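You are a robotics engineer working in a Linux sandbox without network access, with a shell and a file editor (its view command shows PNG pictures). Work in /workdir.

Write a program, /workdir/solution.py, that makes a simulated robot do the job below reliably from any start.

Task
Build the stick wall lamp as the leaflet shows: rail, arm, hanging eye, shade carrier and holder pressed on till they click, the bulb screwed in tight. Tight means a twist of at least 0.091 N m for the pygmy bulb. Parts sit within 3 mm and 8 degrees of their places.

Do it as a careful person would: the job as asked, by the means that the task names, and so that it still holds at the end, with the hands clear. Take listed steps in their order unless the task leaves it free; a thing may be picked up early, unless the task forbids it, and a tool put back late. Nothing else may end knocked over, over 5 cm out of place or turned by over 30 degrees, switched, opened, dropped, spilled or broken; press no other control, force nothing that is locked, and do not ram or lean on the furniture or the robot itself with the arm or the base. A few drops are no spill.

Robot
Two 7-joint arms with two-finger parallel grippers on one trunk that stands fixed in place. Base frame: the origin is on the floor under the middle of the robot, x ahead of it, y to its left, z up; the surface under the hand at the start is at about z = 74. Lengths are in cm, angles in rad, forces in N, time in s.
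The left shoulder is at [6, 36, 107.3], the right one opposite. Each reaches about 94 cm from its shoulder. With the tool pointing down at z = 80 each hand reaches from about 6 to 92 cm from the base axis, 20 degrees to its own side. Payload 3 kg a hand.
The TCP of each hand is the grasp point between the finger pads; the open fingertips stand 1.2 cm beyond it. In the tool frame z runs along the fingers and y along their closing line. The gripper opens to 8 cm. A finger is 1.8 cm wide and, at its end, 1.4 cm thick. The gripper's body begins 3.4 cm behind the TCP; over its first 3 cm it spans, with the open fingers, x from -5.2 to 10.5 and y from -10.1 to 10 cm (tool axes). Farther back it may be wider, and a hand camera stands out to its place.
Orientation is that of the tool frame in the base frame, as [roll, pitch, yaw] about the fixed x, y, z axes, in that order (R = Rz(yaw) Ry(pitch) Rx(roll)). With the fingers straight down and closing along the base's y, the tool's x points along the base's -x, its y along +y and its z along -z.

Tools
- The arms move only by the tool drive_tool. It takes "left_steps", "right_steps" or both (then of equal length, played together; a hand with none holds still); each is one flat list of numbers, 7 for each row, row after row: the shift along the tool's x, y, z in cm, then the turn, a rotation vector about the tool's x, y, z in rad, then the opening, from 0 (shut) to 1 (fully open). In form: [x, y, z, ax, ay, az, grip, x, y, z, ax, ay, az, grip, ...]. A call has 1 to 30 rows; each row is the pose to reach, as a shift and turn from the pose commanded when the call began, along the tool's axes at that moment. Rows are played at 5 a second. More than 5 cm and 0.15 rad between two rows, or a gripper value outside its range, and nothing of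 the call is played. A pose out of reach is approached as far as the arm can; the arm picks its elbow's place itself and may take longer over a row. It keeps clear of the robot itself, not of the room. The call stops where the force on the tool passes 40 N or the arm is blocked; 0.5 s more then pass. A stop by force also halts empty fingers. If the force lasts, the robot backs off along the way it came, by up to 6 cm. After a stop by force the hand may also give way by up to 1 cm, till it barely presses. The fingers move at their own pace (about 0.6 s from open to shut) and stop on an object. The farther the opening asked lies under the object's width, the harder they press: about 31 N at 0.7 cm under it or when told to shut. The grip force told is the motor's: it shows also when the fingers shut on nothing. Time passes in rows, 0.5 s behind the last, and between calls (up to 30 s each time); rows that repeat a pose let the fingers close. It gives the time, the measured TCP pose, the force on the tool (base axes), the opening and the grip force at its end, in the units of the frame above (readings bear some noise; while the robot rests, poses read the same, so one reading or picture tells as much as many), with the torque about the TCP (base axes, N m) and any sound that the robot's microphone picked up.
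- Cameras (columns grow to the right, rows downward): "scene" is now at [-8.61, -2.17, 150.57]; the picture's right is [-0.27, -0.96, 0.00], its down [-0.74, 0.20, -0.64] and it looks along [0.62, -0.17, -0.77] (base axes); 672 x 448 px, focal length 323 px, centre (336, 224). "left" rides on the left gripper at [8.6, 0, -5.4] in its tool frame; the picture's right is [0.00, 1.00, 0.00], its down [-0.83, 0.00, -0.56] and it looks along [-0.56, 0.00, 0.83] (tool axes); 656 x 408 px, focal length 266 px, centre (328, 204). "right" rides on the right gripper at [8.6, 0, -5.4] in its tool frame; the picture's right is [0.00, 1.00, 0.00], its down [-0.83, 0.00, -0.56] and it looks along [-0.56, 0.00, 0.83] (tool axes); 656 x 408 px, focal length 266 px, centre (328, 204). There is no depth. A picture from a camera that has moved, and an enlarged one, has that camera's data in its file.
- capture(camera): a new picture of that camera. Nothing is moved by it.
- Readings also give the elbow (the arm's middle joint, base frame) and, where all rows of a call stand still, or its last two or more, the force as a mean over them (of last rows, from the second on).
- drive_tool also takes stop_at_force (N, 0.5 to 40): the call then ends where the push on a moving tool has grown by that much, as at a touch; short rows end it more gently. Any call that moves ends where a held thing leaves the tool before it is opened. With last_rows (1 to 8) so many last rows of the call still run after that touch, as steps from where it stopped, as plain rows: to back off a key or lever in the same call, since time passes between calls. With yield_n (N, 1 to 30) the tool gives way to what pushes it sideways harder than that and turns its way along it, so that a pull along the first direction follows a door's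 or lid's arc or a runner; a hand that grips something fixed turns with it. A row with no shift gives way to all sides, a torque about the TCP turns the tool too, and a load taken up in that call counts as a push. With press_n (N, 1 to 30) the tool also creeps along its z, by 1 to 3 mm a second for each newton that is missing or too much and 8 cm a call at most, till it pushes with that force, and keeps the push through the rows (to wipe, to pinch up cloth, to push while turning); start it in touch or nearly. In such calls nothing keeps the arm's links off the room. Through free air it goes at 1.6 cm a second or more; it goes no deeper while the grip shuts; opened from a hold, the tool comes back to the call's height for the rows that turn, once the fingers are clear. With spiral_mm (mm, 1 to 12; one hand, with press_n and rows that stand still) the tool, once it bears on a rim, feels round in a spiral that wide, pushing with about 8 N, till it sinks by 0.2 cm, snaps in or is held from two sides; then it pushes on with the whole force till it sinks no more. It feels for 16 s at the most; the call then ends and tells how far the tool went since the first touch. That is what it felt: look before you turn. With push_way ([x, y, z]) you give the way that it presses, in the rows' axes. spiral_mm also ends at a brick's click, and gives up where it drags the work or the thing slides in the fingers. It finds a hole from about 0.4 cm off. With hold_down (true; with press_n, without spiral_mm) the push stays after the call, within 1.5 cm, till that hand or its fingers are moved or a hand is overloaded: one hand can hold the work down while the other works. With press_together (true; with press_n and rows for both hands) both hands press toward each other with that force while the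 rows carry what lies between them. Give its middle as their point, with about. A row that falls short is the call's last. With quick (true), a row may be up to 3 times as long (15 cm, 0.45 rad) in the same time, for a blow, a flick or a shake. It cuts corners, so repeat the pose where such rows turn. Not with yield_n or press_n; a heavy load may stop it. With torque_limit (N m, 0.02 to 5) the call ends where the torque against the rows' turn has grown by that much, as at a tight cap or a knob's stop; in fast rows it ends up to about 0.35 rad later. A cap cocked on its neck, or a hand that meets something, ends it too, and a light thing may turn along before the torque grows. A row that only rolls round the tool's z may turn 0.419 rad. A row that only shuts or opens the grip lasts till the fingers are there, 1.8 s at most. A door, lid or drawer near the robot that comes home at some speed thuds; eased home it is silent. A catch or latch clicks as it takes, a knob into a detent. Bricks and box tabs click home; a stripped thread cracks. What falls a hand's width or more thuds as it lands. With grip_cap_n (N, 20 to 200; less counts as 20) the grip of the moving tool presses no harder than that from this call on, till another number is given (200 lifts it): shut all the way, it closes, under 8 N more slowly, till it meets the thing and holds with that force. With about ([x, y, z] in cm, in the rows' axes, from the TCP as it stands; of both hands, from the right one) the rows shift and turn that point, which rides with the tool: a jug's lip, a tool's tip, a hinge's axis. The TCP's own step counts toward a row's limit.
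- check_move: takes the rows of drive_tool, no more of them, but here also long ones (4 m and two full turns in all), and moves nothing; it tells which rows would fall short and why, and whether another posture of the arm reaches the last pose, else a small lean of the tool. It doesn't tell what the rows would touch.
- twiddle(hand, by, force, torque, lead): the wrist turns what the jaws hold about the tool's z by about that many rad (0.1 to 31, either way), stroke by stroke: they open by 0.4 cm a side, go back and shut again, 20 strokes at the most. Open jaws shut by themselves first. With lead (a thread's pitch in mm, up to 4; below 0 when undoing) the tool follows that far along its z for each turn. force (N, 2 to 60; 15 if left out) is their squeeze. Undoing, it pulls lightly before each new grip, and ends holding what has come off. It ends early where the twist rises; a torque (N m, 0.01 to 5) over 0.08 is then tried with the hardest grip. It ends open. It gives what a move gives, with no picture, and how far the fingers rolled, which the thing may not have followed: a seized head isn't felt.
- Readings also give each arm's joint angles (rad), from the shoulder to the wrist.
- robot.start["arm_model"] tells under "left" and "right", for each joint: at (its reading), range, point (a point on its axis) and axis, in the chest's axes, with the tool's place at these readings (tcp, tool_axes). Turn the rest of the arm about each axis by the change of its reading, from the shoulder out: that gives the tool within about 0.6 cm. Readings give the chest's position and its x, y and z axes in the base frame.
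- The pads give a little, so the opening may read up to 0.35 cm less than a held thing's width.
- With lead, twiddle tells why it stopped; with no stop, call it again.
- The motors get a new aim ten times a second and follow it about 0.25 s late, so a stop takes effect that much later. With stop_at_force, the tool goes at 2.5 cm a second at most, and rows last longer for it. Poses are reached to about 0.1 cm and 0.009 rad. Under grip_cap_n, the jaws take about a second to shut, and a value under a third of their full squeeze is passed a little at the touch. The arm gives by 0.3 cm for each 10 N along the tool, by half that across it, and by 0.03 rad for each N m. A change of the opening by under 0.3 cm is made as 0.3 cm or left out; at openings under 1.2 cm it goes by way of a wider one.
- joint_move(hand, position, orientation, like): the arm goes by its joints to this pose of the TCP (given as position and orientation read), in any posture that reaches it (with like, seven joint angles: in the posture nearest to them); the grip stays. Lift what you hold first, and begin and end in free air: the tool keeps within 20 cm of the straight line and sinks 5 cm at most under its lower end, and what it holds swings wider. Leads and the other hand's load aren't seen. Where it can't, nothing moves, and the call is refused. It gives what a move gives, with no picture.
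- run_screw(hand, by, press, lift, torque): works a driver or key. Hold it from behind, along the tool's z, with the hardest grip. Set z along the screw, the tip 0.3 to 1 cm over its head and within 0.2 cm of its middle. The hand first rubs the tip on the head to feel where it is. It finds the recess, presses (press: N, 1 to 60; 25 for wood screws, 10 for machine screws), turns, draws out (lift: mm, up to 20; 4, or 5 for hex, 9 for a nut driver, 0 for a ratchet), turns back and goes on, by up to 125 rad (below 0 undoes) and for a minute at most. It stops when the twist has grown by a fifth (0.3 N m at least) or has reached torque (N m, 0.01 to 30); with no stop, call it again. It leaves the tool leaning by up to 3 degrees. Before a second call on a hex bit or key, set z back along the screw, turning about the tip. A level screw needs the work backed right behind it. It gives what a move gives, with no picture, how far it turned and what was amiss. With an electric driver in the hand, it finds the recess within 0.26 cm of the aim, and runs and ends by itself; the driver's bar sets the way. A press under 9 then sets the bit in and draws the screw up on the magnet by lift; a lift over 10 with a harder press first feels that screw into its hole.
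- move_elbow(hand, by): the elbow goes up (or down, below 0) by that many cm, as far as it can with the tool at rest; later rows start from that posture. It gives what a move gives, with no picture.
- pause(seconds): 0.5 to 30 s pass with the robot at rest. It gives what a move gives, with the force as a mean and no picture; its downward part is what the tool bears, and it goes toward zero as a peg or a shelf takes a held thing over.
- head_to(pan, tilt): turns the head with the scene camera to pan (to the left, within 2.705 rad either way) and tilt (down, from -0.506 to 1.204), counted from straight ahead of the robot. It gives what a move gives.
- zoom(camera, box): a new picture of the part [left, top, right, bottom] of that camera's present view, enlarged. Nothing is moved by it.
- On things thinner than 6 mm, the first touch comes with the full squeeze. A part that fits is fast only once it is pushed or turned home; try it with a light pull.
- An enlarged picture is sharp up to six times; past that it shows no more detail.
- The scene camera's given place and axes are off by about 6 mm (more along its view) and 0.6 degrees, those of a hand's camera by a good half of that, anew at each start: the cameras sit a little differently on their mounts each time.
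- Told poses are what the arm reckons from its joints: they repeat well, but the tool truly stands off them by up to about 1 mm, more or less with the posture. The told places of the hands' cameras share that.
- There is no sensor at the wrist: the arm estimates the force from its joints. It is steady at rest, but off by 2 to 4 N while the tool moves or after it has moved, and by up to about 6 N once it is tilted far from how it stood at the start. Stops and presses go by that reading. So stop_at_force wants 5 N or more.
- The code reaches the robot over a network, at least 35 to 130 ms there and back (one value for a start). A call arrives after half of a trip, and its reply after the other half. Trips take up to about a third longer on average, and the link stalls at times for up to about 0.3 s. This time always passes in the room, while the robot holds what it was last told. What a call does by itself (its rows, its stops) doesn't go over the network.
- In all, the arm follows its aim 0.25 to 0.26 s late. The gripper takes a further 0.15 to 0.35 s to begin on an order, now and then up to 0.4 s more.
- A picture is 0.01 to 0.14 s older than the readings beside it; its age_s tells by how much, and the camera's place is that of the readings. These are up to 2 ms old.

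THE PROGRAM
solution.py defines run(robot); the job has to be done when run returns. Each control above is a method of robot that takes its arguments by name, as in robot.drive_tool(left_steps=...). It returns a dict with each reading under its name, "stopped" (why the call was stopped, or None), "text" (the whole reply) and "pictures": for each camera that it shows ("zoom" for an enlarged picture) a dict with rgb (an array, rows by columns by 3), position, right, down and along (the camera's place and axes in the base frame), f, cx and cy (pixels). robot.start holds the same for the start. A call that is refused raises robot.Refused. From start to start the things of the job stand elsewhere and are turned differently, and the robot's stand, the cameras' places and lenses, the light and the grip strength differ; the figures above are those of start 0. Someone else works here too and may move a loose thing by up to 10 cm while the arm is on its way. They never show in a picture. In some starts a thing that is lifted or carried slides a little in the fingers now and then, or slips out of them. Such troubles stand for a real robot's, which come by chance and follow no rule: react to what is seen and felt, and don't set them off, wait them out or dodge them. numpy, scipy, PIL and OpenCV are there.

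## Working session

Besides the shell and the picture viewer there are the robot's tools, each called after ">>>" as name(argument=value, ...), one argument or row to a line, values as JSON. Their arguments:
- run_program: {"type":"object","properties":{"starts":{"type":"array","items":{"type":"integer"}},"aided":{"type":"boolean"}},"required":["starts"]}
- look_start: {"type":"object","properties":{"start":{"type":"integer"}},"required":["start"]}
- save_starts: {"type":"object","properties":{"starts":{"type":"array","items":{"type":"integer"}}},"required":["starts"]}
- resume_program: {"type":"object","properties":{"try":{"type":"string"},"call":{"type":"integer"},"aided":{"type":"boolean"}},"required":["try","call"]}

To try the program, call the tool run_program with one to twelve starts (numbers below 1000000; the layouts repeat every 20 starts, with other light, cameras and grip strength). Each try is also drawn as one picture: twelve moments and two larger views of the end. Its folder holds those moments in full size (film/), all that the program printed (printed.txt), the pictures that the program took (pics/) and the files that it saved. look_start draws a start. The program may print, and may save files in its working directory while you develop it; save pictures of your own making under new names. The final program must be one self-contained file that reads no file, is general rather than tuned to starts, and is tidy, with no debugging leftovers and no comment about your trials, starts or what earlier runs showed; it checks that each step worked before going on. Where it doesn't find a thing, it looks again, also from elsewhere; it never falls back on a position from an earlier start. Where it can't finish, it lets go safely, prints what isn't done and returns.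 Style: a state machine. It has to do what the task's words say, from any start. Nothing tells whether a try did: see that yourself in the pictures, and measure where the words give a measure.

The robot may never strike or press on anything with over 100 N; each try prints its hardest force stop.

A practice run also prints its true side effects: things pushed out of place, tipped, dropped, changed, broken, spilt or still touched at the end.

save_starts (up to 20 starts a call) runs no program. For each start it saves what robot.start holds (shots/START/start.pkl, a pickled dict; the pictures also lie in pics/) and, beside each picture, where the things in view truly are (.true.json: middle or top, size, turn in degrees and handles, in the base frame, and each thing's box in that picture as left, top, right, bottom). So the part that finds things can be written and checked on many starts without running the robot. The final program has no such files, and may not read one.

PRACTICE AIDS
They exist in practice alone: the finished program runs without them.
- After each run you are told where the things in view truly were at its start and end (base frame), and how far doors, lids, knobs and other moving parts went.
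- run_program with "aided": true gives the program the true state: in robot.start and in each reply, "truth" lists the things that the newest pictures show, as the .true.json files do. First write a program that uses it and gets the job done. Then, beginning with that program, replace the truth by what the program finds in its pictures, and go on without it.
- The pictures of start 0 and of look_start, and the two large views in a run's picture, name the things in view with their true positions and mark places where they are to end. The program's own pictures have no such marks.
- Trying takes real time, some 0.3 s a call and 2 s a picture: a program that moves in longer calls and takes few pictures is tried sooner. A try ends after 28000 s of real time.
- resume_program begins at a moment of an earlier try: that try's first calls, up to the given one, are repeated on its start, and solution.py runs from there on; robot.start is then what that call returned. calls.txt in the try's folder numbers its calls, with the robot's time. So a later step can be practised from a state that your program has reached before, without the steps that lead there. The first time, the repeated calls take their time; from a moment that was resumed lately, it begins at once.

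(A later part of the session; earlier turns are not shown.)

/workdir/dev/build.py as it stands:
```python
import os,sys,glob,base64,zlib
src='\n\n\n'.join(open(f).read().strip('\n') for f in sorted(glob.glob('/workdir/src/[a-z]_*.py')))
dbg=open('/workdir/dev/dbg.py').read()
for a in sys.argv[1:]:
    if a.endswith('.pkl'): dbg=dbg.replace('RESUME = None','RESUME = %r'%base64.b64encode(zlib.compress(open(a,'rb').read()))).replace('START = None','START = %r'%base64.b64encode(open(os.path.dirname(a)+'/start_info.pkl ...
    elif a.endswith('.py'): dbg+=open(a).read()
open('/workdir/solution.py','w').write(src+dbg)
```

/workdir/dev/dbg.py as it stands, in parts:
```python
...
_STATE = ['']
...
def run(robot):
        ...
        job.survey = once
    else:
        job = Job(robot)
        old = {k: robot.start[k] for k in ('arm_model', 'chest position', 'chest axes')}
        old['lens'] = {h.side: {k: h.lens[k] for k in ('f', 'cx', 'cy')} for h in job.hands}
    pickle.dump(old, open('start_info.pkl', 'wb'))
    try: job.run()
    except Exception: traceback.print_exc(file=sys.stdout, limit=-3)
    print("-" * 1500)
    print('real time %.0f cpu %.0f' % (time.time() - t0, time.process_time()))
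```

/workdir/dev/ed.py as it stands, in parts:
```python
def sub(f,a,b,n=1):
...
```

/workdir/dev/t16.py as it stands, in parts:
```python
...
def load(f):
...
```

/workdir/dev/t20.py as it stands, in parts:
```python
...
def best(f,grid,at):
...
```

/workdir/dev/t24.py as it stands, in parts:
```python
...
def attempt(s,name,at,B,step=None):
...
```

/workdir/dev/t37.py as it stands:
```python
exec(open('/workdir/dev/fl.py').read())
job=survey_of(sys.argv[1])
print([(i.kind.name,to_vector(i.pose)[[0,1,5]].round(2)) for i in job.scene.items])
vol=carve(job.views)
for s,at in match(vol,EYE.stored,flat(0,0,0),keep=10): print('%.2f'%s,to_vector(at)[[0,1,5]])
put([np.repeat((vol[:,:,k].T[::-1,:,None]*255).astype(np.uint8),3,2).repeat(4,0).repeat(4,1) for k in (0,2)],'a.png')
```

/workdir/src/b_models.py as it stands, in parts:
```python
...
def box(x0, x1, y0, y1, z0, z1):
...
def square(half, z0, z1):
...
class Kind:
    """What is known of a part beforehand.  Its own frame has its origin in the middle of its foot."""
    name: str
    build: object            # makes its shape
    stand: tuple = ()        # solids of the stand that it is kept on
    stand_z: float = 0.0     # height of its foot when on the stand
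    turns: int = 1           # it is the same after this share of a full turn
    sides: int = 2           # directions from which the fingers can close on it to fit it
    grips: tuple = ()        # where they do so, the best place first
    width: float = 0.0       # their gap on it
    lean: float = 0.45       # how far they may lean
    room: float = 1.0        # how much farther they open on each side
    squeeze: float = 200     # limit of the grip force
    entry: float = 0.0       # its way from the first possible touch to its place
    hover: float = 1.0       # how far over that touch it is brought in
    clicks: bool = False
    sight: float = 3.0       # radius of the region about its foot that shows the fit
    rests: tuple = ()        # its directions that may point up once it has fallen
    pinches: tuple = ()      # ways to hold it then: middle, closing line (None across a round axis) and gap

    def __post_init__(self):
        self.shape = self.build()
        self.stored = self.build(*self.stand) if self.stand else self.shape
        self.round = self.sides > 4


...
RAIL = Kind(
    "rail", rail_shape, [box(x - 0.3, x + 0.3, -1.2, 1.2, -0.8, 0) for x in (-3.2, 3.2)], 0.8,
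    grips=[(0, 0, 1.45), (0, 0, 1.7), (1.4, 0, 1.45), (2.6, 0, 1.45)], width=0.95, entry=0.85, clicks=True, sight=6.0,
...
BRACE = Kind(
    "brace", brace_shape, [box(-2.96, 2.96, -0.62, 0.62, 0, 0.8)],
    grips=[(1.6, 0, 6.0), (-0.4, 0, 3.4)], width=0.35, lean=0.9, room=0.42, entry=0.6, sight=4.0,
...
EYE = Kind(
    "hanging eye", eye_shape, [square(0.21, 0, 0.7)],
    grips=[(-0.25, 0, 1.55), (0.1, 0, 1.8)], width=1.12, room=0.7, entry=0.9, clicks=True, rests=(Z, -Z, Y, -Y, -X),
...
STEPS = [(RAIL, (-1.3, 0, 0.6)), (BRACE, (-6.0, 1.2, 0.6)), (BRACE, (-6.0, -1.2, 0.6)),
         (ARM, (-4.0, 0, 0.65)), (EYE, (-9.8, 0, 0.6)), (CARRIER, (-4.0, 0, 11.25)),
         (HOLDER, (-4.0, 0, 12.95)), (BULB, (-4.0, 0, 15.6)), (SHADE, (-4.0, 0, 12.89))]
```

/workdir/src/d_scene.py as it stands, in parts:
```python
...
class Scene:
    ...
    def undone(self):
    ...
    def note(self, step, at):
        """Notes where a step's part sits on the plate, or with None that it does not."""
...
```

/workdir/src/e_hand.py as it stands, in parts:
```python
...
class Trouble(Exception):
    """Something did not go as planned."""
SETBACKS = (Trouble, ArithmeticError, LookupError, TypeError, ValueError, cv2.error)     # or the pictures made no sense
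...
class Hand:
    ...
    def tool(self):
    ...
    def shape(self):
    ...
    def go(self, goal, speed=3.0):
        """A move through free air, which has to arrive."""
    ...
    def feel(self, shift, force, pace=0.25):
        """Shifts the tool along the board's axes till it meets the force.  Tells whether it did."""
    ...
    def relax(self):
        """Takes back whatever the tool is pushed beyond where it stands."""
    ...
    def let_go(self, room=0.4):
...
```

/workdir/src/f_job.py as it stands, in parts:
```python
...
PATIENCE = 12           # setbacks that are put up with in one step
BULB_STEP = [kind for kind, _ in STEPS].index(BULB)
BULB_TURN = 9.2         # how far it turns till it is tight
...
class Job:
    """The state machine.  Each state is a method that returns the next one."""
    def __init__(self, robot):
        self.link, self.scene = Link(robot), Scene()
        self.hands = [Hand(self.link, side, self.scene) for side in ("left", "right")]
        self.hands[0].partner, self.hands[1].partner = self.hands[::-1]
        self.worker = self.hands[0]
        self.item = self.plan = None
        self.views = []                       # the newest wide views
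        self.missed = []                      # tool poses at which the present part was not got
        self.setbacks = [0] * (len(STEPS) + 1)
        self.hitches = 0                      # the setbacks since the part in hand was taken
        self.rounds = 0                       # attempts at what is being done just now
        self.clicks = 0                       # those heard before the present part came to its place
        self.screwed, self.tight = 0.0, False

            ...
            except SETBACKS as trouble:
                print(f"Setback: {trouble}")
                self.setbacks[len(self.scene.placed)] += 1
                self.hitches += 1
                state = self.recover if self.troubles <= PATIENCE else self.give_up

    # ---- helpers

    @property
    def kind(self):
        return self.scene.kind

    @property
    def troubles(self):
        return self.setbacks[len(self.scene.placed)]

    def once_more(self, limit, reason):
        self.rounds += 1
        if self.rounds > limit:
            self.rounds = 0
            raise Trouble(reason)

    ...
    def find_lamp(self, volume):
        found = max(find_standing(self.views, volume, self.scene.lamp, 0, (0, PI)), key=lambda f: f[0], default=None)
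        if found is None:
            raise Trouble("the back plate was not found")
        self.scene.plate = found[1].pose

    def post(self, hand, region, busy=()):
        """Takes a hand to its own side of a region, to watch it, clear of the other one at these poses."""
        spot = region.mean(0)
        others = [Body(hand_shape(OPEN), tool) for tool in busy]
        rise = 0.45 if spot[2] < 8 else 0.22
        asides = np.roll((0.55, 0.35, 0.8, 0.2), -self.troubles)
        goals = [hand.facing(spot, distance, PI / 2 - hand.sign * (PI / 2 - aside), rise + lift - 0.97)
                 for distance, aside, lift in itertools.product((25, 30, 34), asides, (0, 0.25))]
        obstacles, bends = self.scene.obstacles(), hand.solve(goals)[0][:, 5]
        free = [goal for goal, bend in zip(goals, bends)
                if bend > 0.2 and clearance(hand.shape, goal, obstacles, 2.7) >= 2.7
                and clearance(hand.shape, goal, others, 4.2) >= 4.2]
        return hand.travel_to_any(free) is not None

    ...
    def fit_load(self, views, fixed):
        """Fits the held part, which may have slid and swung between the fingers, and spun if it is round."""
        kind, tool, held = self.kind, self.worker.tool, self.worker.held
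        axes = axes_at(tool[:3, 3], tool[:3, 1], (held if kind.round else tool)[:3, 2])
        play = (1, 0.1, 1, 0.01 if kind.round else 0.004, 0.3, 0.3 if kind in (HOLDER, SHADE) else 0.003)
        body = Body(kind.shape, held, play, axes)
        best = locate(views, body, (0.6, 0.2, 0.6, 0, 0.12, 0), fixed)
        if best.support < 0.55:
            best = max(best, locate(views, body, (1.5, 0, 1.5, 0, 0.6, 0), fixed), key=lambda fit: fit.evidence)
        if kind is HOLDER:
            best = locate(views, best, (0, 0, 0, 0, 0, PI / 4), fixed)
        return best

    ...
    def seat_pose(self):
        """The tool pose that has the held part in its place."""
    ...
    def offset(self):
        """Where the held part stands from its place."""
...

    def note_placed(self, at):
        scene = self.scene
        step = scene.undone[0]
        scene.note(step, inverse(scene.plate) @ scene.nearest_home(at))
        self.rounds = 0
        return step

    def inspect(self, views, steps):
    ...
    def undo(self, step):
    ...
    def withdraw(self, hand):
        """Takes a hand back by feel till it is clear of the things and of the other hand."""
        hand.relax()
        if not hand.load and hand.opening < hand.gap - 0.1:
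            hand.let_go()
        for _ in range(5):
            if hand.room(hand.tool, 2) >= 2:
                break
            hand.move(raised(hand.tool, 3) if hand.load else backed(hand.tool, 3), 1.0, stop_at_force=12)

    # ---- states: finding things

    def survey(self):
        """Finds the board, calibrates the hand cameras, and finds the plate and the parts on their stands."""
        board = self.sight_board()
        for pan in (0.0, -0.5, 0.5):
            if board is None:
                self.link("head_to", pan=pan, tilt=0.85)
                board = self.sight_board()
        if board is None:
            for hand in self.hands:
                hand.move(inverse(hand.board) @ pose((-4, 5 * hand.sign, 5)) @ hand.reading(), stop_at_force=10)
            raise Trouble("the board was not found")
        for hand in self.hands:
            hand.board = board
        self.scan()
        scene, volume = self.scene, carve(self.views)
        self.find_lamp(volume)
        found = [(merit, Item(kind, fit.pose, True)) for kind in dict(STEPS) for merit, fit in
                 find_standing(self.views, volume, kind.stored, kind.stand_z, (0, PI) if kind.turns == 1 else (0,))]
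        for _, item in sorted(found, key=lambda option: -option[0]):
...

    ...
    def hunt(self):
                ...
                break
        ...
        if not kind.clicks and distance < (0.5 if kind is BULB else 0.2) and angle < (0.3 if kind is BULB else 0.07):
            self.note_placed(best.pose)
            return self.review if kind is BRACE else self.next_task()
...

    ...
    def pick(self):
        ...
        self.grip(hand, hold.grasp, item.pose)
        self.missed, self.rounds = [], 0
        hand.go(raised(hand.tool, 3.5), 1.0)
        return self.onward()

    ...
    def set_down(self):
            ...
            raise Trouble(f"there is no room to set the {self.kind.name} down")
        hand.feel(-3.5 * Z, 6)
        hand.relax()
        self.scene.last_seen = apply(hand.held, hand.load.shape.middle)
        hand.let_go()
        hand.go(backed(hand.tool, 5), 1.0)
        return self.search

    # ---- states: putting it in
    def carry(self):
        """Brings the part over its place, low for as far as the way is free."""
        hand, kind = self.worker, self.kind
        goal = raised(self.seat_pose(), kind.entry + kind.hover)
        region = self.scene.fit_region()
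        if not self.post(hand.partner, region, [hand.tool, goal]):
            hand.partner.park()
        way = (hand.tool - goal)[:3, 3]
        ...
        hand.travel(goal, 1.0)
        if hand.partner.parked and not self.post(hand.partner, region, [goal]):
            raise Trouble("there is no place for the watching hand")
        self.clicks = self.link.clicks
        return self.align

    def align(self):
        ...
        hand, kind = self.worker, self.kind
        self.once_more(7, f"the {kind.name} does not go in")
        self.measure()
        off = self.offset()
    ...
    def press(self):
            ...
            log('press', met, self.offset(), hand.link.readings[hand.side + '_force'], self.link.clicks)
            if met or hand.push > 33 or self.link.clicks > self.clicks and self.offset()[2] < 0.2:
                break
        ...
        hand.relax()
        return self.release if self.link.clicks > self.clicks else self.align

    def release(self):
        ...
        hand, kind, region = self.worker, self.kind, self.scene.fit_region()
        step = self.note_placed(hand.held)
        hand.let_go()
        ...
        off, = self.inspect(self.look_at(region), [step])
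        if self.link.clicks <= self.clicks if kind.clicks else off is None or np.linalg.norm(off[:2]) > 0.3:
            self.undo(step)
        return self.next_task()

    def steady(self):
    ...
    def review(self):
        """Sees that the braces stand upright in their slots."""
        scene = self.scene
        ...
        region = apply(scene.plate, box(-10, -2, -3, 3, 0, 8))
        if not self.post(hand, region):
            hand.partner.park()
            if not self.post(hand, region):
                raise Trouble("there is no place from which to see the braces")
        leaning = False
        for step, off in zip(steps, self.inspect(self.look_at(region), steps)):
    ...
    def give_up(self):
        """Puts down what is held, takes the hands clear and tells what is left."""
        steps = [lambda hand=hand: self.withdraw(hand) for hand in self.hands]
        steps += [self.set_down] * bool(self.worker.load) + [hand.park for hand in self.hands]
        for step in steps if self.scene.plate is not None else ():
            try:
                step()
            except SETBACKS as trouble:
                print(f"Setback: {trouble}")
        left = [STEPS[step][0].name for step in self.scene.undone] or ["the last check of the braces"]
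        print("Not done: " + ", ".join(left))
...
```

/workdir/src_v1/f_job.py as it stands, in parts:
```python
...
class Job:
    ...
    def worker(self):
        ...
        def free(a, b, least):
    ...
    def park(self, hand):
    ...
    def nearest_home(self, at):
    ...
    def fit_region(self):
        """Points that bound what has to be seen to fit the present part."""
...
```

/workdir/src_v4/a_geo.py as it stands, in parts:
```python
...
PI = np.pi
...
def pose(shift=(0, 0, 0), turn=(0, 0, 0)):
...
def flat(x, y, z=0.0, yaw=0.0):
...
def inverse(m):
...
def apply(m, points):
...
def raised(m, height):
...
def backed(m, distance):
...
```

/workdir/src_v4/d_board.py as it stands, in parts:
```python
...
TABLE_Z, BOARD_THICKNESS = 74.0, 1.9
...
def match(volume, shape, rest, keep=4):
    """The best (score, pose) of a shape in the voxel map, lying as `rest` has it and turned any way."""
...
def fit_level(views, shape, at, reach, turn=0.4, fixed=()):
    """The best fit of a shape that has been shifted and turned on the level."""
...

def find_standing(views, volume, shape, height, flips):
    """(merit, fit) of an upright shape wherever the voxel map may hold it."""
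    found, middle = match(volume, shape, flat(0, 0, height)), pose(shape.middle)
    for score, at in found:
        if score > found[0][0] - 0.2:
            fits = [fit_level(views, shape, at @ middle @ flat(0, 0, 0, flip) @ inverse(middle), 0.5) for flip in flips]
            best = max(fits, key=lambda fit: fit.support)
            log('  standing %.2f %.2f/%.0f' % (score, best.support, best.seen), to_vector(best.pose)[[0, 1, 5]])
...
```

View /workdir/v/a.png

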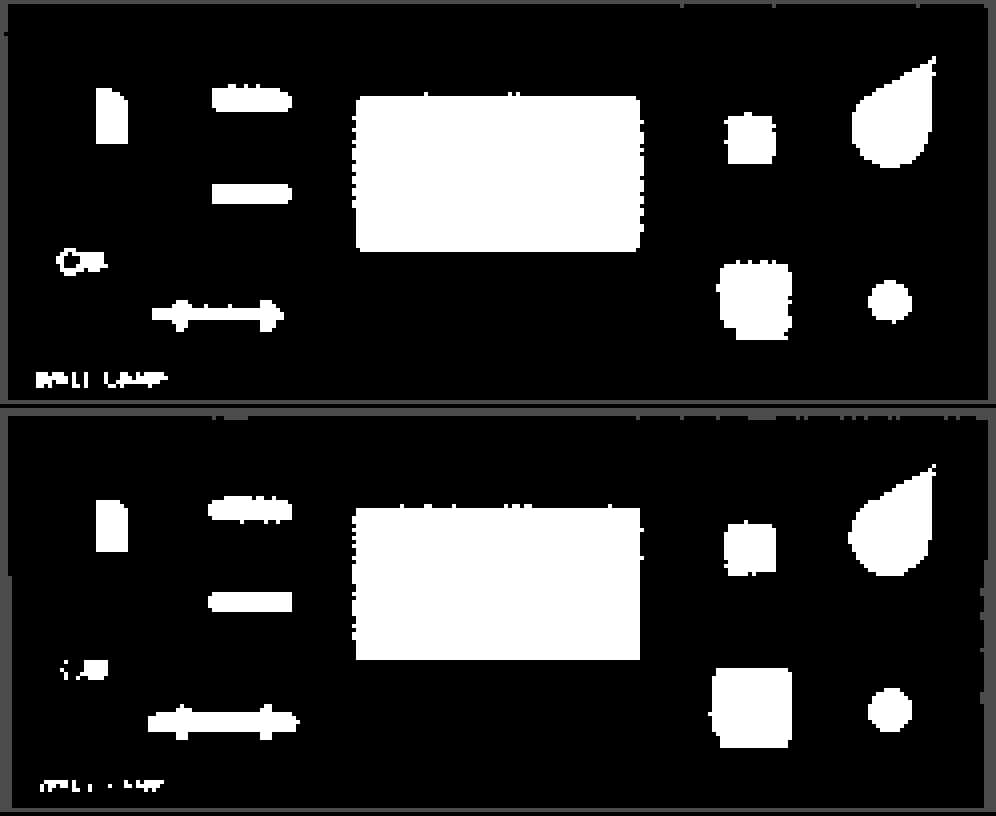

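```bash
cd /workdir && cat > /tmp/e.py <<'EOF'
exec(open('/workdir/dev/ed.py').read())
# eye headings
sub('d_board.py','''def find_standing(views, volume, shape, height, flips):
    """(merit, fit) of an upright shape wherever the voxel map may hold it."""
    found, middle = match(volume, shape, flat(0, 0, height)), pose(shape.middle)
    for score, at in found:
        if score > found[0][0] - 0.2:
            fits = [fit_level(views, shape, at @ middle @ flat(0, 0, 0, flip) @ inverse(middle), 0.5) for flip in flips]
''','''def find_standing(views, volume, shape, height, headings):
    """(merit, fit) of an upright shape wherever the voxel map may hold it, as the best of so many headings."""
    found = match(volume, shape, flat(0, 0, height))
    for score, at in found:
        if score > found[0][0] - 0.2:
            fits = [fit_level(views, shape, at @ flat(0, 0, 0, 2 * PI * k / headings), 0.5) for k in range(headings)]
''')
sub('f_job.py','self.scene.lamp, 0, (0, PI))','self.scene.lamp, 0, 2)')
sub('f_job.py','kind.stand_z, (0, PI) if kind.turns == 1 else (0,))]','kind.stand_z, kind.headings)]')
sub('b_models.py','''    sides: int = 2 ''','''    headings: int = 1        # headings that its rough outline does not tell apart
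    sides: int = 2 ''')
sub('b_models.py','''for x in (-3.2, 3.2)], 0.8,''','''for x in (-3.2, 3.2)], 0.8, headings=2,''')
sub('b_models.py','''[box(-2.96, 2.96, -0.62, 0.62, 0, 0.8)],''','''[box(-2.96, 2.96, -0.62, 0.62, 0, 0.8)], headings=2,''')
sub('b_models.py','''[square(0.21, 0, 0.7)],''','''[square(0.21, 0, 0.7)], headings=10,''')
# clicks
sub('f_job.py','''# those heard before the present part came to its place''','''# those heard before the present part was taken''')
sub('f_job.py','''    def once_more(self, limit, reason):''','''    @property
    def clicked(self):
        """Whether the present part was heard to click into its place."""
        return bool(self.scene.undone) and self.kind.clicks and self.link.clicks > self.clicks

    def once_more(self, limit, reason):''')
sub('f_job.py','''    def note_placed(self, at):
        scene = self.scene
        step = scene.undone[0]
        scene.note(step, inverse(scene.plate) @ scene.nearest_home(at))
        self.rounds = 0
        return step
''','''    def note_placed(self):
        step = self.scene.undone[0]
        self.scene.note(step, pose(STEPS[step][1]))
        self.rounds, self.clicks = 0, self.link.clicks
        return step
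''')
sub('f_job.py','self.note_placed(best.pose)','self.note_placed()')
sub('f_job.py','self.note_placed(hand.held)','self.note_placed()')
sub('f_job.py','''        """Takes a hand back by feel till it is clear of the things and of the other hand."""
        hand.relax()
''','''        """Takes a hand back by feel till it is clear of the things.  A part that has clicked stays where it is."""
        hand.relax()
        if self.clicked:
            self.note_placed()
            self.worker.load = None
''')
sub('f_job.py','''        self.missed, self.rounds = [], 0
''','''        self.missed, self.rounds, self.clicks = [], 0, self.link.clicks
''')
sub('f_job.py','''        """Brings the part over its place, low for as far as the way is free."""
        hand, kind = self.worker, self.kind
        goal = raised(self.seat_pose(), kind.entry + kind.hover)
        region = self.scene.fit_region()
        if not self.post(hand.partner, region, [hand.tool, goal]):
''','''        """Brings the part over its place, low for as far as the way is free, and down by feel in case it has slid."""
        hand, kind = self.worker, self.kind
        end = raised(self.seat_pose(), kind.entry + kind.hover)
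        goal, region = raised(end, SLIDE), self.scene.fit_region()
        if not self.post(hand.partner, region, [hand.tool, goal, end]):
''')
sub('f_job.py','''        if hand.partner.parked and not self.post(hand.partner, region, [goal]):
            raise Trouble("there is no place for the watching hand")
        self.clicks = self.link.clicks
        return self.align
''','''        if hand.partner.parked and not self.post(hand.partner, region, [goal, end]):
            raise Trouble("there is no place for the watching hand")
        hand.feel(-SLIDE * Z, 6, 0.4)
        return self.align
''')
sub('f_job.py','''BULB_STEP = ''','''SLIDE = 2.0             # how far a part may slide in the fingers and still be held
BULB_STEP = ''')
sub('f_job.py','''        self.once_more(7, f"the {kind.name} does not go in")
''','''        if self.clicked:
            return self.release
        self.once_more(7, f"the {kind.name} does not go in")
''')
sub('f_job.py','''hand.push > 33 or self.link.clicks > self.clicks and self.offset()''','''hand.push > 33 or self.clicked and self.offset()''')
sub('f_job.py','''        return self.release if self.link.clicks > self.clicks else self.align
''','''        return self.release if self.clicked else self.align
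''')
sub('f_job.py','''        if self.link.clicks <= self.clicks if kind.clicks else''','''        if self.link.clicks < self.clicks if kind.clicks else''')
sub('f_job.py','''(1.5, 0, 1.5, 0, 0.6, 0)''','''(1.5, 0, SLIDE, 0, 0.6, 0)''')
# review
sub('f_job.py','''(0.55, 0.35, 0.8, 0.2), -self.troubles)''','''(0.55, 0.35, 0.8, 0.2), -self.troubles - self.rounds)''')
sub('f_job.py','''        """Sees that the braces stand upright in their slots."""''','''        """Sees that the braces stand upright in their slots.  If they seem not to, it first looks again."""''')
sub('f_job.py','''        if not self.post(hand, region):
            hand.partner.park()
            if not self.post(hand, region):
                raise Trouble("there is no place from which to see the braces")
''','''        if not scene.undone and not self.post(hand.partner, region):
            hand.partner.park()
        if not self.post(hand, region):
            hand.partner.park()
            if not self.post(hand, region):
                raise Trouble("there is no place from which to see the braces")
''')
sub('f_job.py','''> 0.07:
                self.undo(step)
''','''> 0.07:
                self.rounds += 1
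                return self.review if self.rounds == 1 else self.undo(step)
''')
EOF
python3 /tmp/e.py; python3 dev/t37.py 043_start113 | grep "^\[(" | cut -c1-600;  awk '/===== bulb/,/===== shade/' runs/044_start118/printed.txt | cut -c1-220; ls runs/044_start118 | grep "st_.*_[78]_" | tr '\n' ' '
```

```text
[('shade carrier', array([19.  , -7.5 , -1.57])), ('hanging eye', array([-30. ,  -4.5,   0. ])), ('brace', array([-18.49,   0.48,  -0.  ])), ('rail', array([-20.5,  -8.5,  -0. ])), ('holder', array([19.  ,  4.49, -0.  ])), ('bulb', array([29.5 , -7.51,  1.7 ])), ('brace', array([-18.49,   7.49,  -0.  ])), ('arm', array([-29.  ,   6.  ,  -3.13])), ('shade', array([29.5 ,  5.52, -0.75]))]
===== bulb 371.8
unwind left [ 0.901 -0.492 -0.147  2.909  1.6    0.133 -1.854] 0.0 2.5
   check  row 1 (row 1: the arm would meet the robot's body; short by 1.0 cm and 0.0 rad; another posture of the arm reaches the last pose)
   check  row 4, 5, 6 (row 4: joint 2, 7 at its end (1 is at the shoulder); short by 3.3 cm and 2.199 rad; another posture of the arm reaches the last pose)
   check  row 4, 5, 6 (row 4: joint 2, 7 at its end (1 is at the shoulder); short by 3.3 cm and 2.199 rad; another posture of the arm reaches the last pose)
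   check  row 4, 5, 6 (row 4: joint 2, 7 at its end (1 is at the shoulder); short by 4.2 cm and 2.234 rad; another posture of the arm reaches the last pose)
   check  row 4, 5, 6 (row 4: joint 2, 7 at its end (1 is at the shoulder); short by 3.3 cm and 2.199 rad; another posture of the arm reaches the last pose)
   check  row 4, 5, 6 (row 4: joint 2, 7 at its end (1 is at the shoulder); short by 3.3 cm and 2.199 rad; another posture of the arm reaches the last pose)
   check  row 4, 5, 6 (row 4: joint 2, 7 at its end (1 is at the shoulder); short by 4.2 cm and 2.234 rad; another posture of the arm reaches the last pose)
unwind right [ 0.789 -0.73  -1.016  2.953 -0.859  0.841 -3.374] 0.0 2.5
plan right c4.0 lean 0.00 sw 2.98 w 2.45 at [0.  0.  4.4] -> right c0.1 lean 0.00 sw 0.97 w 2.45 at [0.  0.  4.4] 
sight [ 0.004 -0.021  0.007  0.     0.     0.044] 0.68/30
at [ 0.029  0.039 -0.035 -0.005 -0.005 -0.003] False 3.2000000000000006
gap 2.51 for 2.45
measure: slid [ 0.093 -0.003  0.024 -0.003  0.007 -0.   ] sup 0.63/30 lamp [-0.222  1.868  0.068  0.001 -0.003 -0.063] sup 0.68/79
off [ 0.161  0.005  2.641 -0.001 -0.007  0.059]
measure: slid [ 0.084 -0.022 -0.093  0.006 -0.006  0.   ] sup 0.62/29 lamp [-0.223  1.905  0.077  0.002 -0.004 -0.062] sup 0.71/78
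off [0.056 0.032 2.078 0.003 0.006 0.001]
   CHANGE call 392 triangle brace [48.6, -1.0, 79.7] -91.0 8 was [45.5, -1.1, 79.7] -91.0 0
in [-0.032  0.104  0.028  0.003  0.006  0.001] [-0.3, -1.5, 4.8] 5
inspect (array([ 0.01 , -0.005, -0.059,  0.007,  0.003, -0.   ]), '0.71/24') lamp [-0.257  2.103 -0.064] 0.65
steady 3.141592653589793 shift [-0.005  0.058 -0.029] 0.6431927611535558
axis [ 0.014 -0.074  0.008] 0.523793958024372
   CHANGE call 421 pygmy bulb [46.9, -2.9, 94.3] -32.0 1 was [46.9, -2.8, 94.7] 148.0 1
   stopped the twist at the wrist rose to the torque asked for
twiddle the twist at the wrist rose to the torque asked for 9.25 6 [-4.331  2.209 19.705] [0.7, -2.7, -0.1] [0.5, -0.4, -0.1]
   stopped the twist at the wrist rose to the torque asked for
twiddle the twist at the wrist rose to the torque asked for 0.035 2 [-4.321  2.209 19.705] [1.4, -2.6, 0.0] [-0.2, -0.9, -0.3]
tight 9.285 0
===== shade 630.0
st_297_7_approach.pkl st_372_7_pick.pkl st_376_7_carry.pkl st_383_7_align.pkl st_387_7_align.pkl st_391_7_insert.pkl st_392_7_release.pkl st_397_8_steady.pkl st_415_8_tighten.pkl st_432_8_approach.pkl st_442_8_pick.pkl st_446_8_carry.pkl st_459_8_align.pkl st_464_8_align.pkl st_468_8_insert.pkl st_469_8_release.pkl 
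```

```bash
cd /workdir && cat > /tmp/e.py <<'EOF'
exec(open('/workdir/dev/ed.py').read())
sub('f_job.py','''        hand.feel(-3.5 * Z, 6)
        hand.relax()
        self.scene.last_seen = apply(hand.held, hand.load.shape.middle)
        hand.let_go()
        hand.go(backed(hand.tool, 5), 1.0)
        return self.search
''','''        self.lower(3.5)
        return self.search
''')
sub('f_job.py','''    # ---- states: finding things
''','''    def lower(self, depth):
        """Takes the held part straight down till it bears on something, and lets it go."""
        hand = self.worker
        hand.feel(-depth * Z, 6)
        hand.relax()
        self.scene.last_seen = apply(hand.held, hand.load.shape.middle)
        hand.let_go()
        hand.go(backed(hand.tool, 5), 1.0)

    # ---- states: finding things
''')
sub('f_job.py','''        steps = [lambda hand=hand: self.withdraw(hand) for hand in self.hands]
        steps += [self.set_down] * bool(self.worker.load) + [hand.park for hand in self.hands]
        for step in steps if self.scene.plate is not None else ():
            try:
                step()
            except SETBACKS as trouble:
                print(f"Setback: {trouble}")
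''','''        def attempt(action, *arguments):
            try:
                action(*arguments)
            except SETBACKS as trouble:
                print(f"Setback: {trouble}")

        if self.scene.plate is not None:
            for hand in self.hands:
                attempt(self.withdraw, hand)
            if self.worker.load:
                attempt(self.set_down)
            if self.worker.load:
                attempt(self.lower, self.worker.tool[2, 3] + BOARD_THICKNESS)
            for hand in self.hands:
                attempt(hand.park)
''')
EOF
python3 /tmp/e.py; cat > dev/x8.py <<'EOF'

# ---- practice only: takes some parts higher than believed, as if they had slid
SLID = {'holder': 1.95, 'arm': 2.0, 'shade': 1.8, 'brace': 0.9}
_creep0, _grip0 = Hand.creep, Job.grip
_S = {}
def _creep(self, goal):
    if _STATE[0] == 'pick' and self.scene.kind.name in SLID:
        _S['d'] = SLID.pop(self.scene.kind.name); goal = raised(goal, _S['d'])
    return _creep0(self, goal)
def _grip(self, hand, grasp, at):
    d = _S.pop('d', 0)
    if d: print('FORCED slide', self.kind.name, d)
    return _grip0(self, hand, grasp, raised(at, d))
Hand.creep, Job.grip = _creep, _grip
_go1 = Hand.go
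def _go(self, goal, *a, **k):
    if _STATE[0] == 'pick' and self.load: goal = raised(goal, 2)
    return _go1(self, goal, *a, **k)
Hand.go = _go
EOF
python3 dev/build.py dev/x8.py; sed -i 's/"-" \* 1500/"-" * 1400/' dev/dbg.py
```

```text
(no output)
```

>>> run_program(
  starts=[41,47,56],
  aided=true,
)

```text
start 41: the program ran to its end; ended at 740 s after 501 calls; force stops 0; side effects: none; picture: runs/046_start41/film.png
truly, at the start (base frame, cm): slatted back plate middle [51.9, -6.7, 76.6], turned -91.0 degrees; triangle brace middle [50.8, 11.8, 79.1], turned -91.0 degrees; triangle brace middle [57.8, 11.7, 79.1], turned -91.0 degrees; drum shade middle [54.8, -36.3, 81.6], turned -91.0 degrees; notched rail middle [41.8, 14.0, 77.2], turned -91.0 degrees; forked arm middle [56.5, 22.2, 81.8], turned -91.0 degrees; hanging eye middle [46.1, 24.6, 76.5], turned -91.0 degrees; shade carrier middle [42.0, -25.5, 77.2], turned -91.0 degrees; ribbed bulb holder middle [54.0, -25.8, 78.1], turned -91.0 degrees; pygmy bulb middle [41.8, -36.0, 79.1], turned -91.0 degrees; green craft board middle [49.9, -6.7, 76.1], turned -91.0 degrees; stick wall lamp leaflet middle [80.4, -11.6, 87.3], turned -99.0 degrees
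truly, at the end (base frame, cm): slatted back plate middle [52.0, -6.5, 76.6], turned -92.0 degrees; triangle brace middle [51.0, -0.4, 79.7], turned -92.0 degrees; triangle brace middle [53.3, -0.5, 79.7], turned -92.0 degrees; drum shade middle [52.1, -2.4, 94.5], turned -92.0 degrees; notched rail middle [52.0, -5.2, 77.0], turned -92.0 degrees; forked arm middle [52.1, -2.5, 82.5], turned -92.0 degrees; hanging eye middle [52.3, 4.5, 77.1], turned -92.0 degrees; shade carrier middle [52.1, -2.5, 88.5], turned -92.0 degrees; ribbed bulb holder middle [52.1, -2.5, 91.1], turned -93.0 degrees; pygmy bulb middle [52.1, -2.5, 94.3], turned 136.0 degrees; green craft board middle [49.9, -6.7, 76.1], turned -91.0 degrees; stick wall lamp leaflet middle [80.4, -11.6, 87.3], turned -99.0 degrees
0.  0.  9.6] -> right c0.1 lean 0.00 sw 0.96 w 5.60 at [0.  0.  9.6] 
sight [ 0.044 -0.013  0.005  0.     0.    -0.049] 0.63/213
at [ 0.006 -0.077 -1.861  0.    -0.    -0.003] False 8.399999999999997
FORCED slide shade 1.8
gap 5.58 for 5.6
measure: slid [-0.039  0.031  0.882 -0.001  0.007  0.005] sup 0.60/233 lamp [-0.142  2.     0.046  0.001 -0.006 -0.016] sup 0.52/161
off [ 0.06   0.117  9.459  0.005 -0.004 -0.001]
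measure: slid [ 0.055 -0.026  0.909 -0.001 -0.006 -0.006] sup 0.77/196 lamp [-0.179  2.044  0.017 -0.    -0.002 -0.015] sup 0.63/103
off [-0.05  -0.     1.066 -0.004  0.005  0.004]
in [-0.168 -0.107  0.026 -0.001  0.005  0.004] [-1.8, -0.9, 3.5] 5
inspect (array([-0.099,  0.018, -0.015,  0.   ,  0.006,  0.   ]), '0.76/203') lamp [-0.184  2.028 -0.014] 0.66
inspect (array([-0.04 , -0.001, -0.03 ,  0.   ,  0.   ,  0.001]), '0.76/40') (array([-0.055,  0.01 , -0.054,  0.001,  0.002,  0.002]), '0.74/58') lamp [-0.244  2.014 -0.011] 0.67
The lamp is built.
------------------------------------------------------------------------------------------------------------------------------------------------------------------------------------------------------------------------------------------------------------------------------------------------------------------------------------------------------------------------------------------------------------------------------------------------------------------------------------------------------------------------------------------------------------------------------------------------------------------------------------------------------------------------------------------------------------------------------------------------------------------------------------------------------------------------------------------------------------------------------------------------------------------------------------------------------------------------------------------------------------------------------------------------------------------------------------------------------------------------------------------------------------------------------------------------------------------------------------------------------------------------------------------------------------------------------------------------------------------------------------------------------------------------------------------------------------------------------------------------------------------------------------------------------------
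real time 686 cpu 94

start 47: the program ran to its end; ended at 2167 s after 1338 calls; force stops 1, the hardest at 40 N; side effects: none; picture: runs/046_start47/film.png
truly, at the start (base frame, cm): slatted back plate middle [46.6, -2.1, 76.6], turned -90.0 degrees; triangle brace middle [45.1, 16.4, 79.1], turned -90.0 degrees; triangle brace middle [52.1, 16.4, 79.1], turned -90.0 degrees; drum shade middle [50.0, -31.6, 81.6], turned -90.0 degrees; notched rail middle [36.1, 18.5, 77.2], turned -90.0 degrees; forked arm middle [50.6, 26.9, 81.8], turned -90.0 degrees; hanging eye middle [40.2, 29.2, 76.5], turned -90.0 degrees; shade carrier middle [37.0, -21.0, 77.2], turned -90.0 degrees; ribbed bulb holder middle [49.0, -21.1, 78.1], turned -90.0 degrees; pygmy bulb middle [37.0, -31.5, 79.1], turned -90.0 degrees; green craft board middle [44.6, -2.1, 76.1], turned -90.0 degrees; stick wall lamp leaflet middle [78.0, 7.4, 87.3], turned -89.0 degrees
truly, at the end (base frame, cm): slatted back plate middle [47.2, -1.8, 76.6], turned -92.0 degrees; triangle brace middle [46.2, 4.3, 79.7], turned -92.0 degrees; triangle brace middle [48.6, 4.2, 79.7], turned -92.0 degrees; drum shade middle [47.4, 2.3, 94.5], turned -92.0 degrees; notched rail middle [47.3, -0.5, 77.0], turned -92.0 degrees; forked arm middle [47.4, 2.2, 82.5], turned -92.0 degrees; hanging eye middle [47.6, 9.3, 77.1], turned -92.0 degrees; shade carrier middle [47.4, 2.3, 88.5], turned -93.0 degrees; ribbed bulb holder middle [47.3, 2.3, 91.1], turned -92.0 degrees
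01  0.002] [1.6, -2.1, 0.4] 5
in [-0.022 -0.055  1.032 -0.005 -0.002  0.002] [2.9, -2.1, 0.8] 5
measure: slid [ 0.036  0.011  1.032  0.    -0.002 -0.   ] sup 0.78/206 lamp [-0.302  2.602  0.06  -0.    -0.004 -0.038] sup 0.64/89
off [-0.018 -0.049 -0.004 -0.005  0.    -0.001]
in [-0.058  0.038 -0.004  0.003 -0.001 -0.002] [2.4, -2.4, 3.3] 5
inspect (array([ 0.022,  0.082,  0.008,  0.001,  0.001, -0.   ]), '0.77/208') lamp [-0.296  2.62  -0.039] 0.64
inspect (array([ 0.042, -0.051,  0.01 , -0.137, -0.002, -0.002]), '0.77/48') (array([-0.053, -0.016, -0.056,  0.001,  0.001, -0.   ]), '0.77/58') lamp [-0.323  2.625 -0.026] 0.68
straighten [-5.764  0.053  5.628  2.501  0.004  1.899]
   CHANGE call 1320 triangle brace [48.6, 4.2, 79.7] -92.0 0 was [49.0, 4.1, 79.9] -91.0 8
inspect (array([ 0.038, -0.022, -0.014,  0.   ,  0.003,  0.004]), '0.82/39') (array([-0.036, -0.019, -0.037,  0.003,  0.002,  0.   ]), '0.79/57') lamp [-0.382  2.639 -0.025] 0.72
The lamp is built.
--------------------------------------------------------------------------------------------------------------------------------------------------------------------------------------------------------------------------------------------------------------------------------------------------------------------------------------------------------------------------------------------------------------------------------------------------------------------------------------------------------------------------------------------------------------------------------------------------------------------------------------------------------------------------------------------------------------------------------------------------------------------------------------------------------------------------------------------------------------------------------------------------------------------------------------------------------------------------------------------------------------------------------------------------------------------------------------------------------------------------------------------------------------------------------------------------------------------------------------------------------------------------------------------------------------------------------------------------------------------------------------------------------------------------------------------------------------------------------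----------------------------------------------------------------------------
real time 2101 cpu 442

start 56: the program ran to its end; ended at 1326 s after 812 calls; force stops 0; side effects: none; picture: runs/046_start56/film.png
truly, at the start (base frame, cm): slatted back plate middle [46.4, -12.3, 76.6], turned -90.0 degrees; triangle brace middle [44.8, 6.2, 79.1], turned -90.0 degrees; triangle brace middle [51.8, 6.3, 79.1], turned -90.0 degrees; drum shade middle [49.9, -41.7, 81.6], turned -90.0 degrees; notched rail middle [35.8, 8.2, 77.2], turned -90.0 degrees; forked arm middle [50.3, 16.8, 81.8], turned -90.0 degrees; hanging eye middle [39.8, 19.0, 76.5], turned -90.0 degrees; shade carrier middle [36.9, -31.3, 77.2], turned -90.0 degrees; ribbed bulb holder middle [48.9, -31.3, 78.1], turned -90.0 degrees; pygmy bulb middle [36.9, -41.8, 79.1], turned -90.0 degrees; stick wall lamp leaflet middle [76.6, -22.1, 87.3], turned -106.0 degrees; green craft board middle [44.4, -12.3, 76.1], turned -90.0 degrees
truly, at the end (base frame, cm): slatted back plate middle [46.2, -12.0, 76.6], turned -92.0 degrees; triangle brace middle [45.3, -6.0, 79.7], turned -92.0 degrees; triangle brace middle [47.6, -6.1, 79.7], turned -92.0 degrees; drum shade middle [46.4, -8.0, 94.5], turned -93.0 degrees; notched rail middle [46.3, -10.7, 77.0], turned -92.0 degrees; forked arm middle [46.4, -8.0, 82.5], turned -92.0 degrees; hanging eye middle [46.6, -1.0, 77.1], turned -92.0 degrees; shade carrier middle [46.4, -8.0, 88.5], turned -93.0 degrees; ribbed bulb holder middle [46.4, -8.0, 91.1], turned -95.0 degrees; pygmy bulb middle [46.4, -8.1, 94.3], turned 133.0 degrees; stick wall lamp leaflet middle [76.6, -22.1, 87.3], turned -106.0 degrees; green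 craft board middle [44.4, -12.3, 76.1], turned -90.0 degrees
 5.6
measure: slid [-0.028 -0.006 -0.063 -0.001  0.005  0.002] sup 0.76/207 lamp [-0.19   1.768  0.06   0.002 -0.002 -0.051] sup 0.59/173
off [-0.015 -0.005 10.324  0.005  0.008  0.008]
measure: slid [ 0.031 -0.006 -0.042 -0.001 -0.002 -0.001] sup 0.81/166 lamp [-0.166  1.719  0.076  0.001 -0.003 -0.054] sup 0.65/118
off [ 0.03   0.018  2.014  0.003 -0.005  0.003]
in [ 0.059 -0.018  0.024  0.003 -0.003  0.003] [0.3, -1.5, 6.4] 5
inspect (array([-0.11 ,  0.034, -0.07 , -0.001,  0.008,  0.002]), '0.78/185') lamp [-0.206  1.754 -0.054] 0.67
inspect (array([-0.043, -0.056,  0.014,  0.001,  0.003,  0.001]), '0.77/39') (array([-0.037,  0.027, -0.002,  0.132,  0.001, -0.002]), '0.80/57') lamp [-0.17   1.865 -0.04 ] 0.64
straighten [-5.785 -0.043  5.62   2.497 -0.003  1.901]
inspect (array([-0.093, -0.048,  0.031,  0.002,  0.01 ,  0.003]), '0.79/39') (array([-0.107,  0.008, -0.039, -0.   ,  0.004,  0.001]), '0.74/56') lamp [-0.143  1.844 -0.041] 0.62
The lamp is built.
------------------------------------------------------------------------------------------------------------------------------------------------------------------------------------------------------------------------------------------------------------------------------------------------------------------------------------------------------------------------------------------------------------------------------------------------------------------------------------------------------------------------------------------------------------------------------------------------------------------------------------------------------------------------------------------------------------------------------------------------------------------------------------------------------------------------------------------------------------------------------------------------------------------------------------------------------------------------------------------------------------------------------------------------------------------------------------------------------------------------------------------------------------------------------------------------------------------------------------------------------------------------------------------------------------------------------------------------------------------------------------------------------------------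------------------------------------------------------------------------------------------------------------------------------------------
real time 1176 cpu 261
```

```bash
cd /workdir && ls && ls src dev && wc -l src/* && cat dev/final.py && cat dev/brief.sh
```

```text
dev
pics
runs
shots
solution.py
src
src_v1
src_v2
src_v3
src_v4
start0
v
dev:
S.pkl
S2.pkl
brief.sh
build.py
dbg.py
e1.py
e2.py
e3.py
ed.py
fallen.pkl
final.py
final_1.py
fl.py
geo.py
last.sh
lay.py
lib.py
lint.py
meas.py
mont.py
ov.py
t1.py
t10.py
t11.py
t12.py
t13.py
t14.py
t15.py
t16.py
t17.py
t18.py
t19.py
t2.py
t20.py
t21.py
t22.py
t23.py
t24.py
t25.py
t26.py
t27.py
t28.py
t29.py
t3.py
t30.py
t31.py
t32.py
t33.py
t34.py
t35.py
t36.py
t37.py
t4.py
t5.py
t6.py
t7.py
t8.py
t9.py
tl.py
var.sh
x1.py
x2.py
x3.py
x4.py
x5.py
x6.py
x7.py
x8.py

src:
a_geo.py
b_models.py
c_fit.py
d_board.py
d_fallen.py
d_scene.py
e_hand.py
e_plan.py
f_job.py
   101 src/a_geo.py
   306 src/b_models.py
   215 src/c_fit.py
   167 src/d_board.py
   111 src/d_fallen.py
   110 src/d_scene.py
   387 src/e_hand.py
   206 src/e_plan.py
   624 src/f_job.py
  2227 total
import glob,re
src='\n\n\n'.join(open(f).read().strip('\n') for f in sorted(glob.glob('/workdir/src/[a-z]_*.py')))+'\n'
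src=''.join(l for l in src.splitlines(True) if not re.match(r'\s*(log|show|dump|picture_of)\(',l))
compile(src,'solution.py','exec')
open('/workdir/solution.py','w').write(src)
print(len(src.splitlines()),'lines; longest',max(map(len,src.splitlines())))
#!/bin/bash
# brief.sh RUNPREFIX [extra pattern]
for r in /workdir/runs/$1*; do echo "## $(basename $r)"; grep -v '^ *$' $r/printed.txt | grep "Setback\|Not done\|built\|Error\|pop\|FORCED\|DROPS\|  spot\|closer\|^unwind\|${2:-zzzz}" | grep -v "on purpose" | cut -c1-${W:-170} | uniq -c | cut -c6-; done
```

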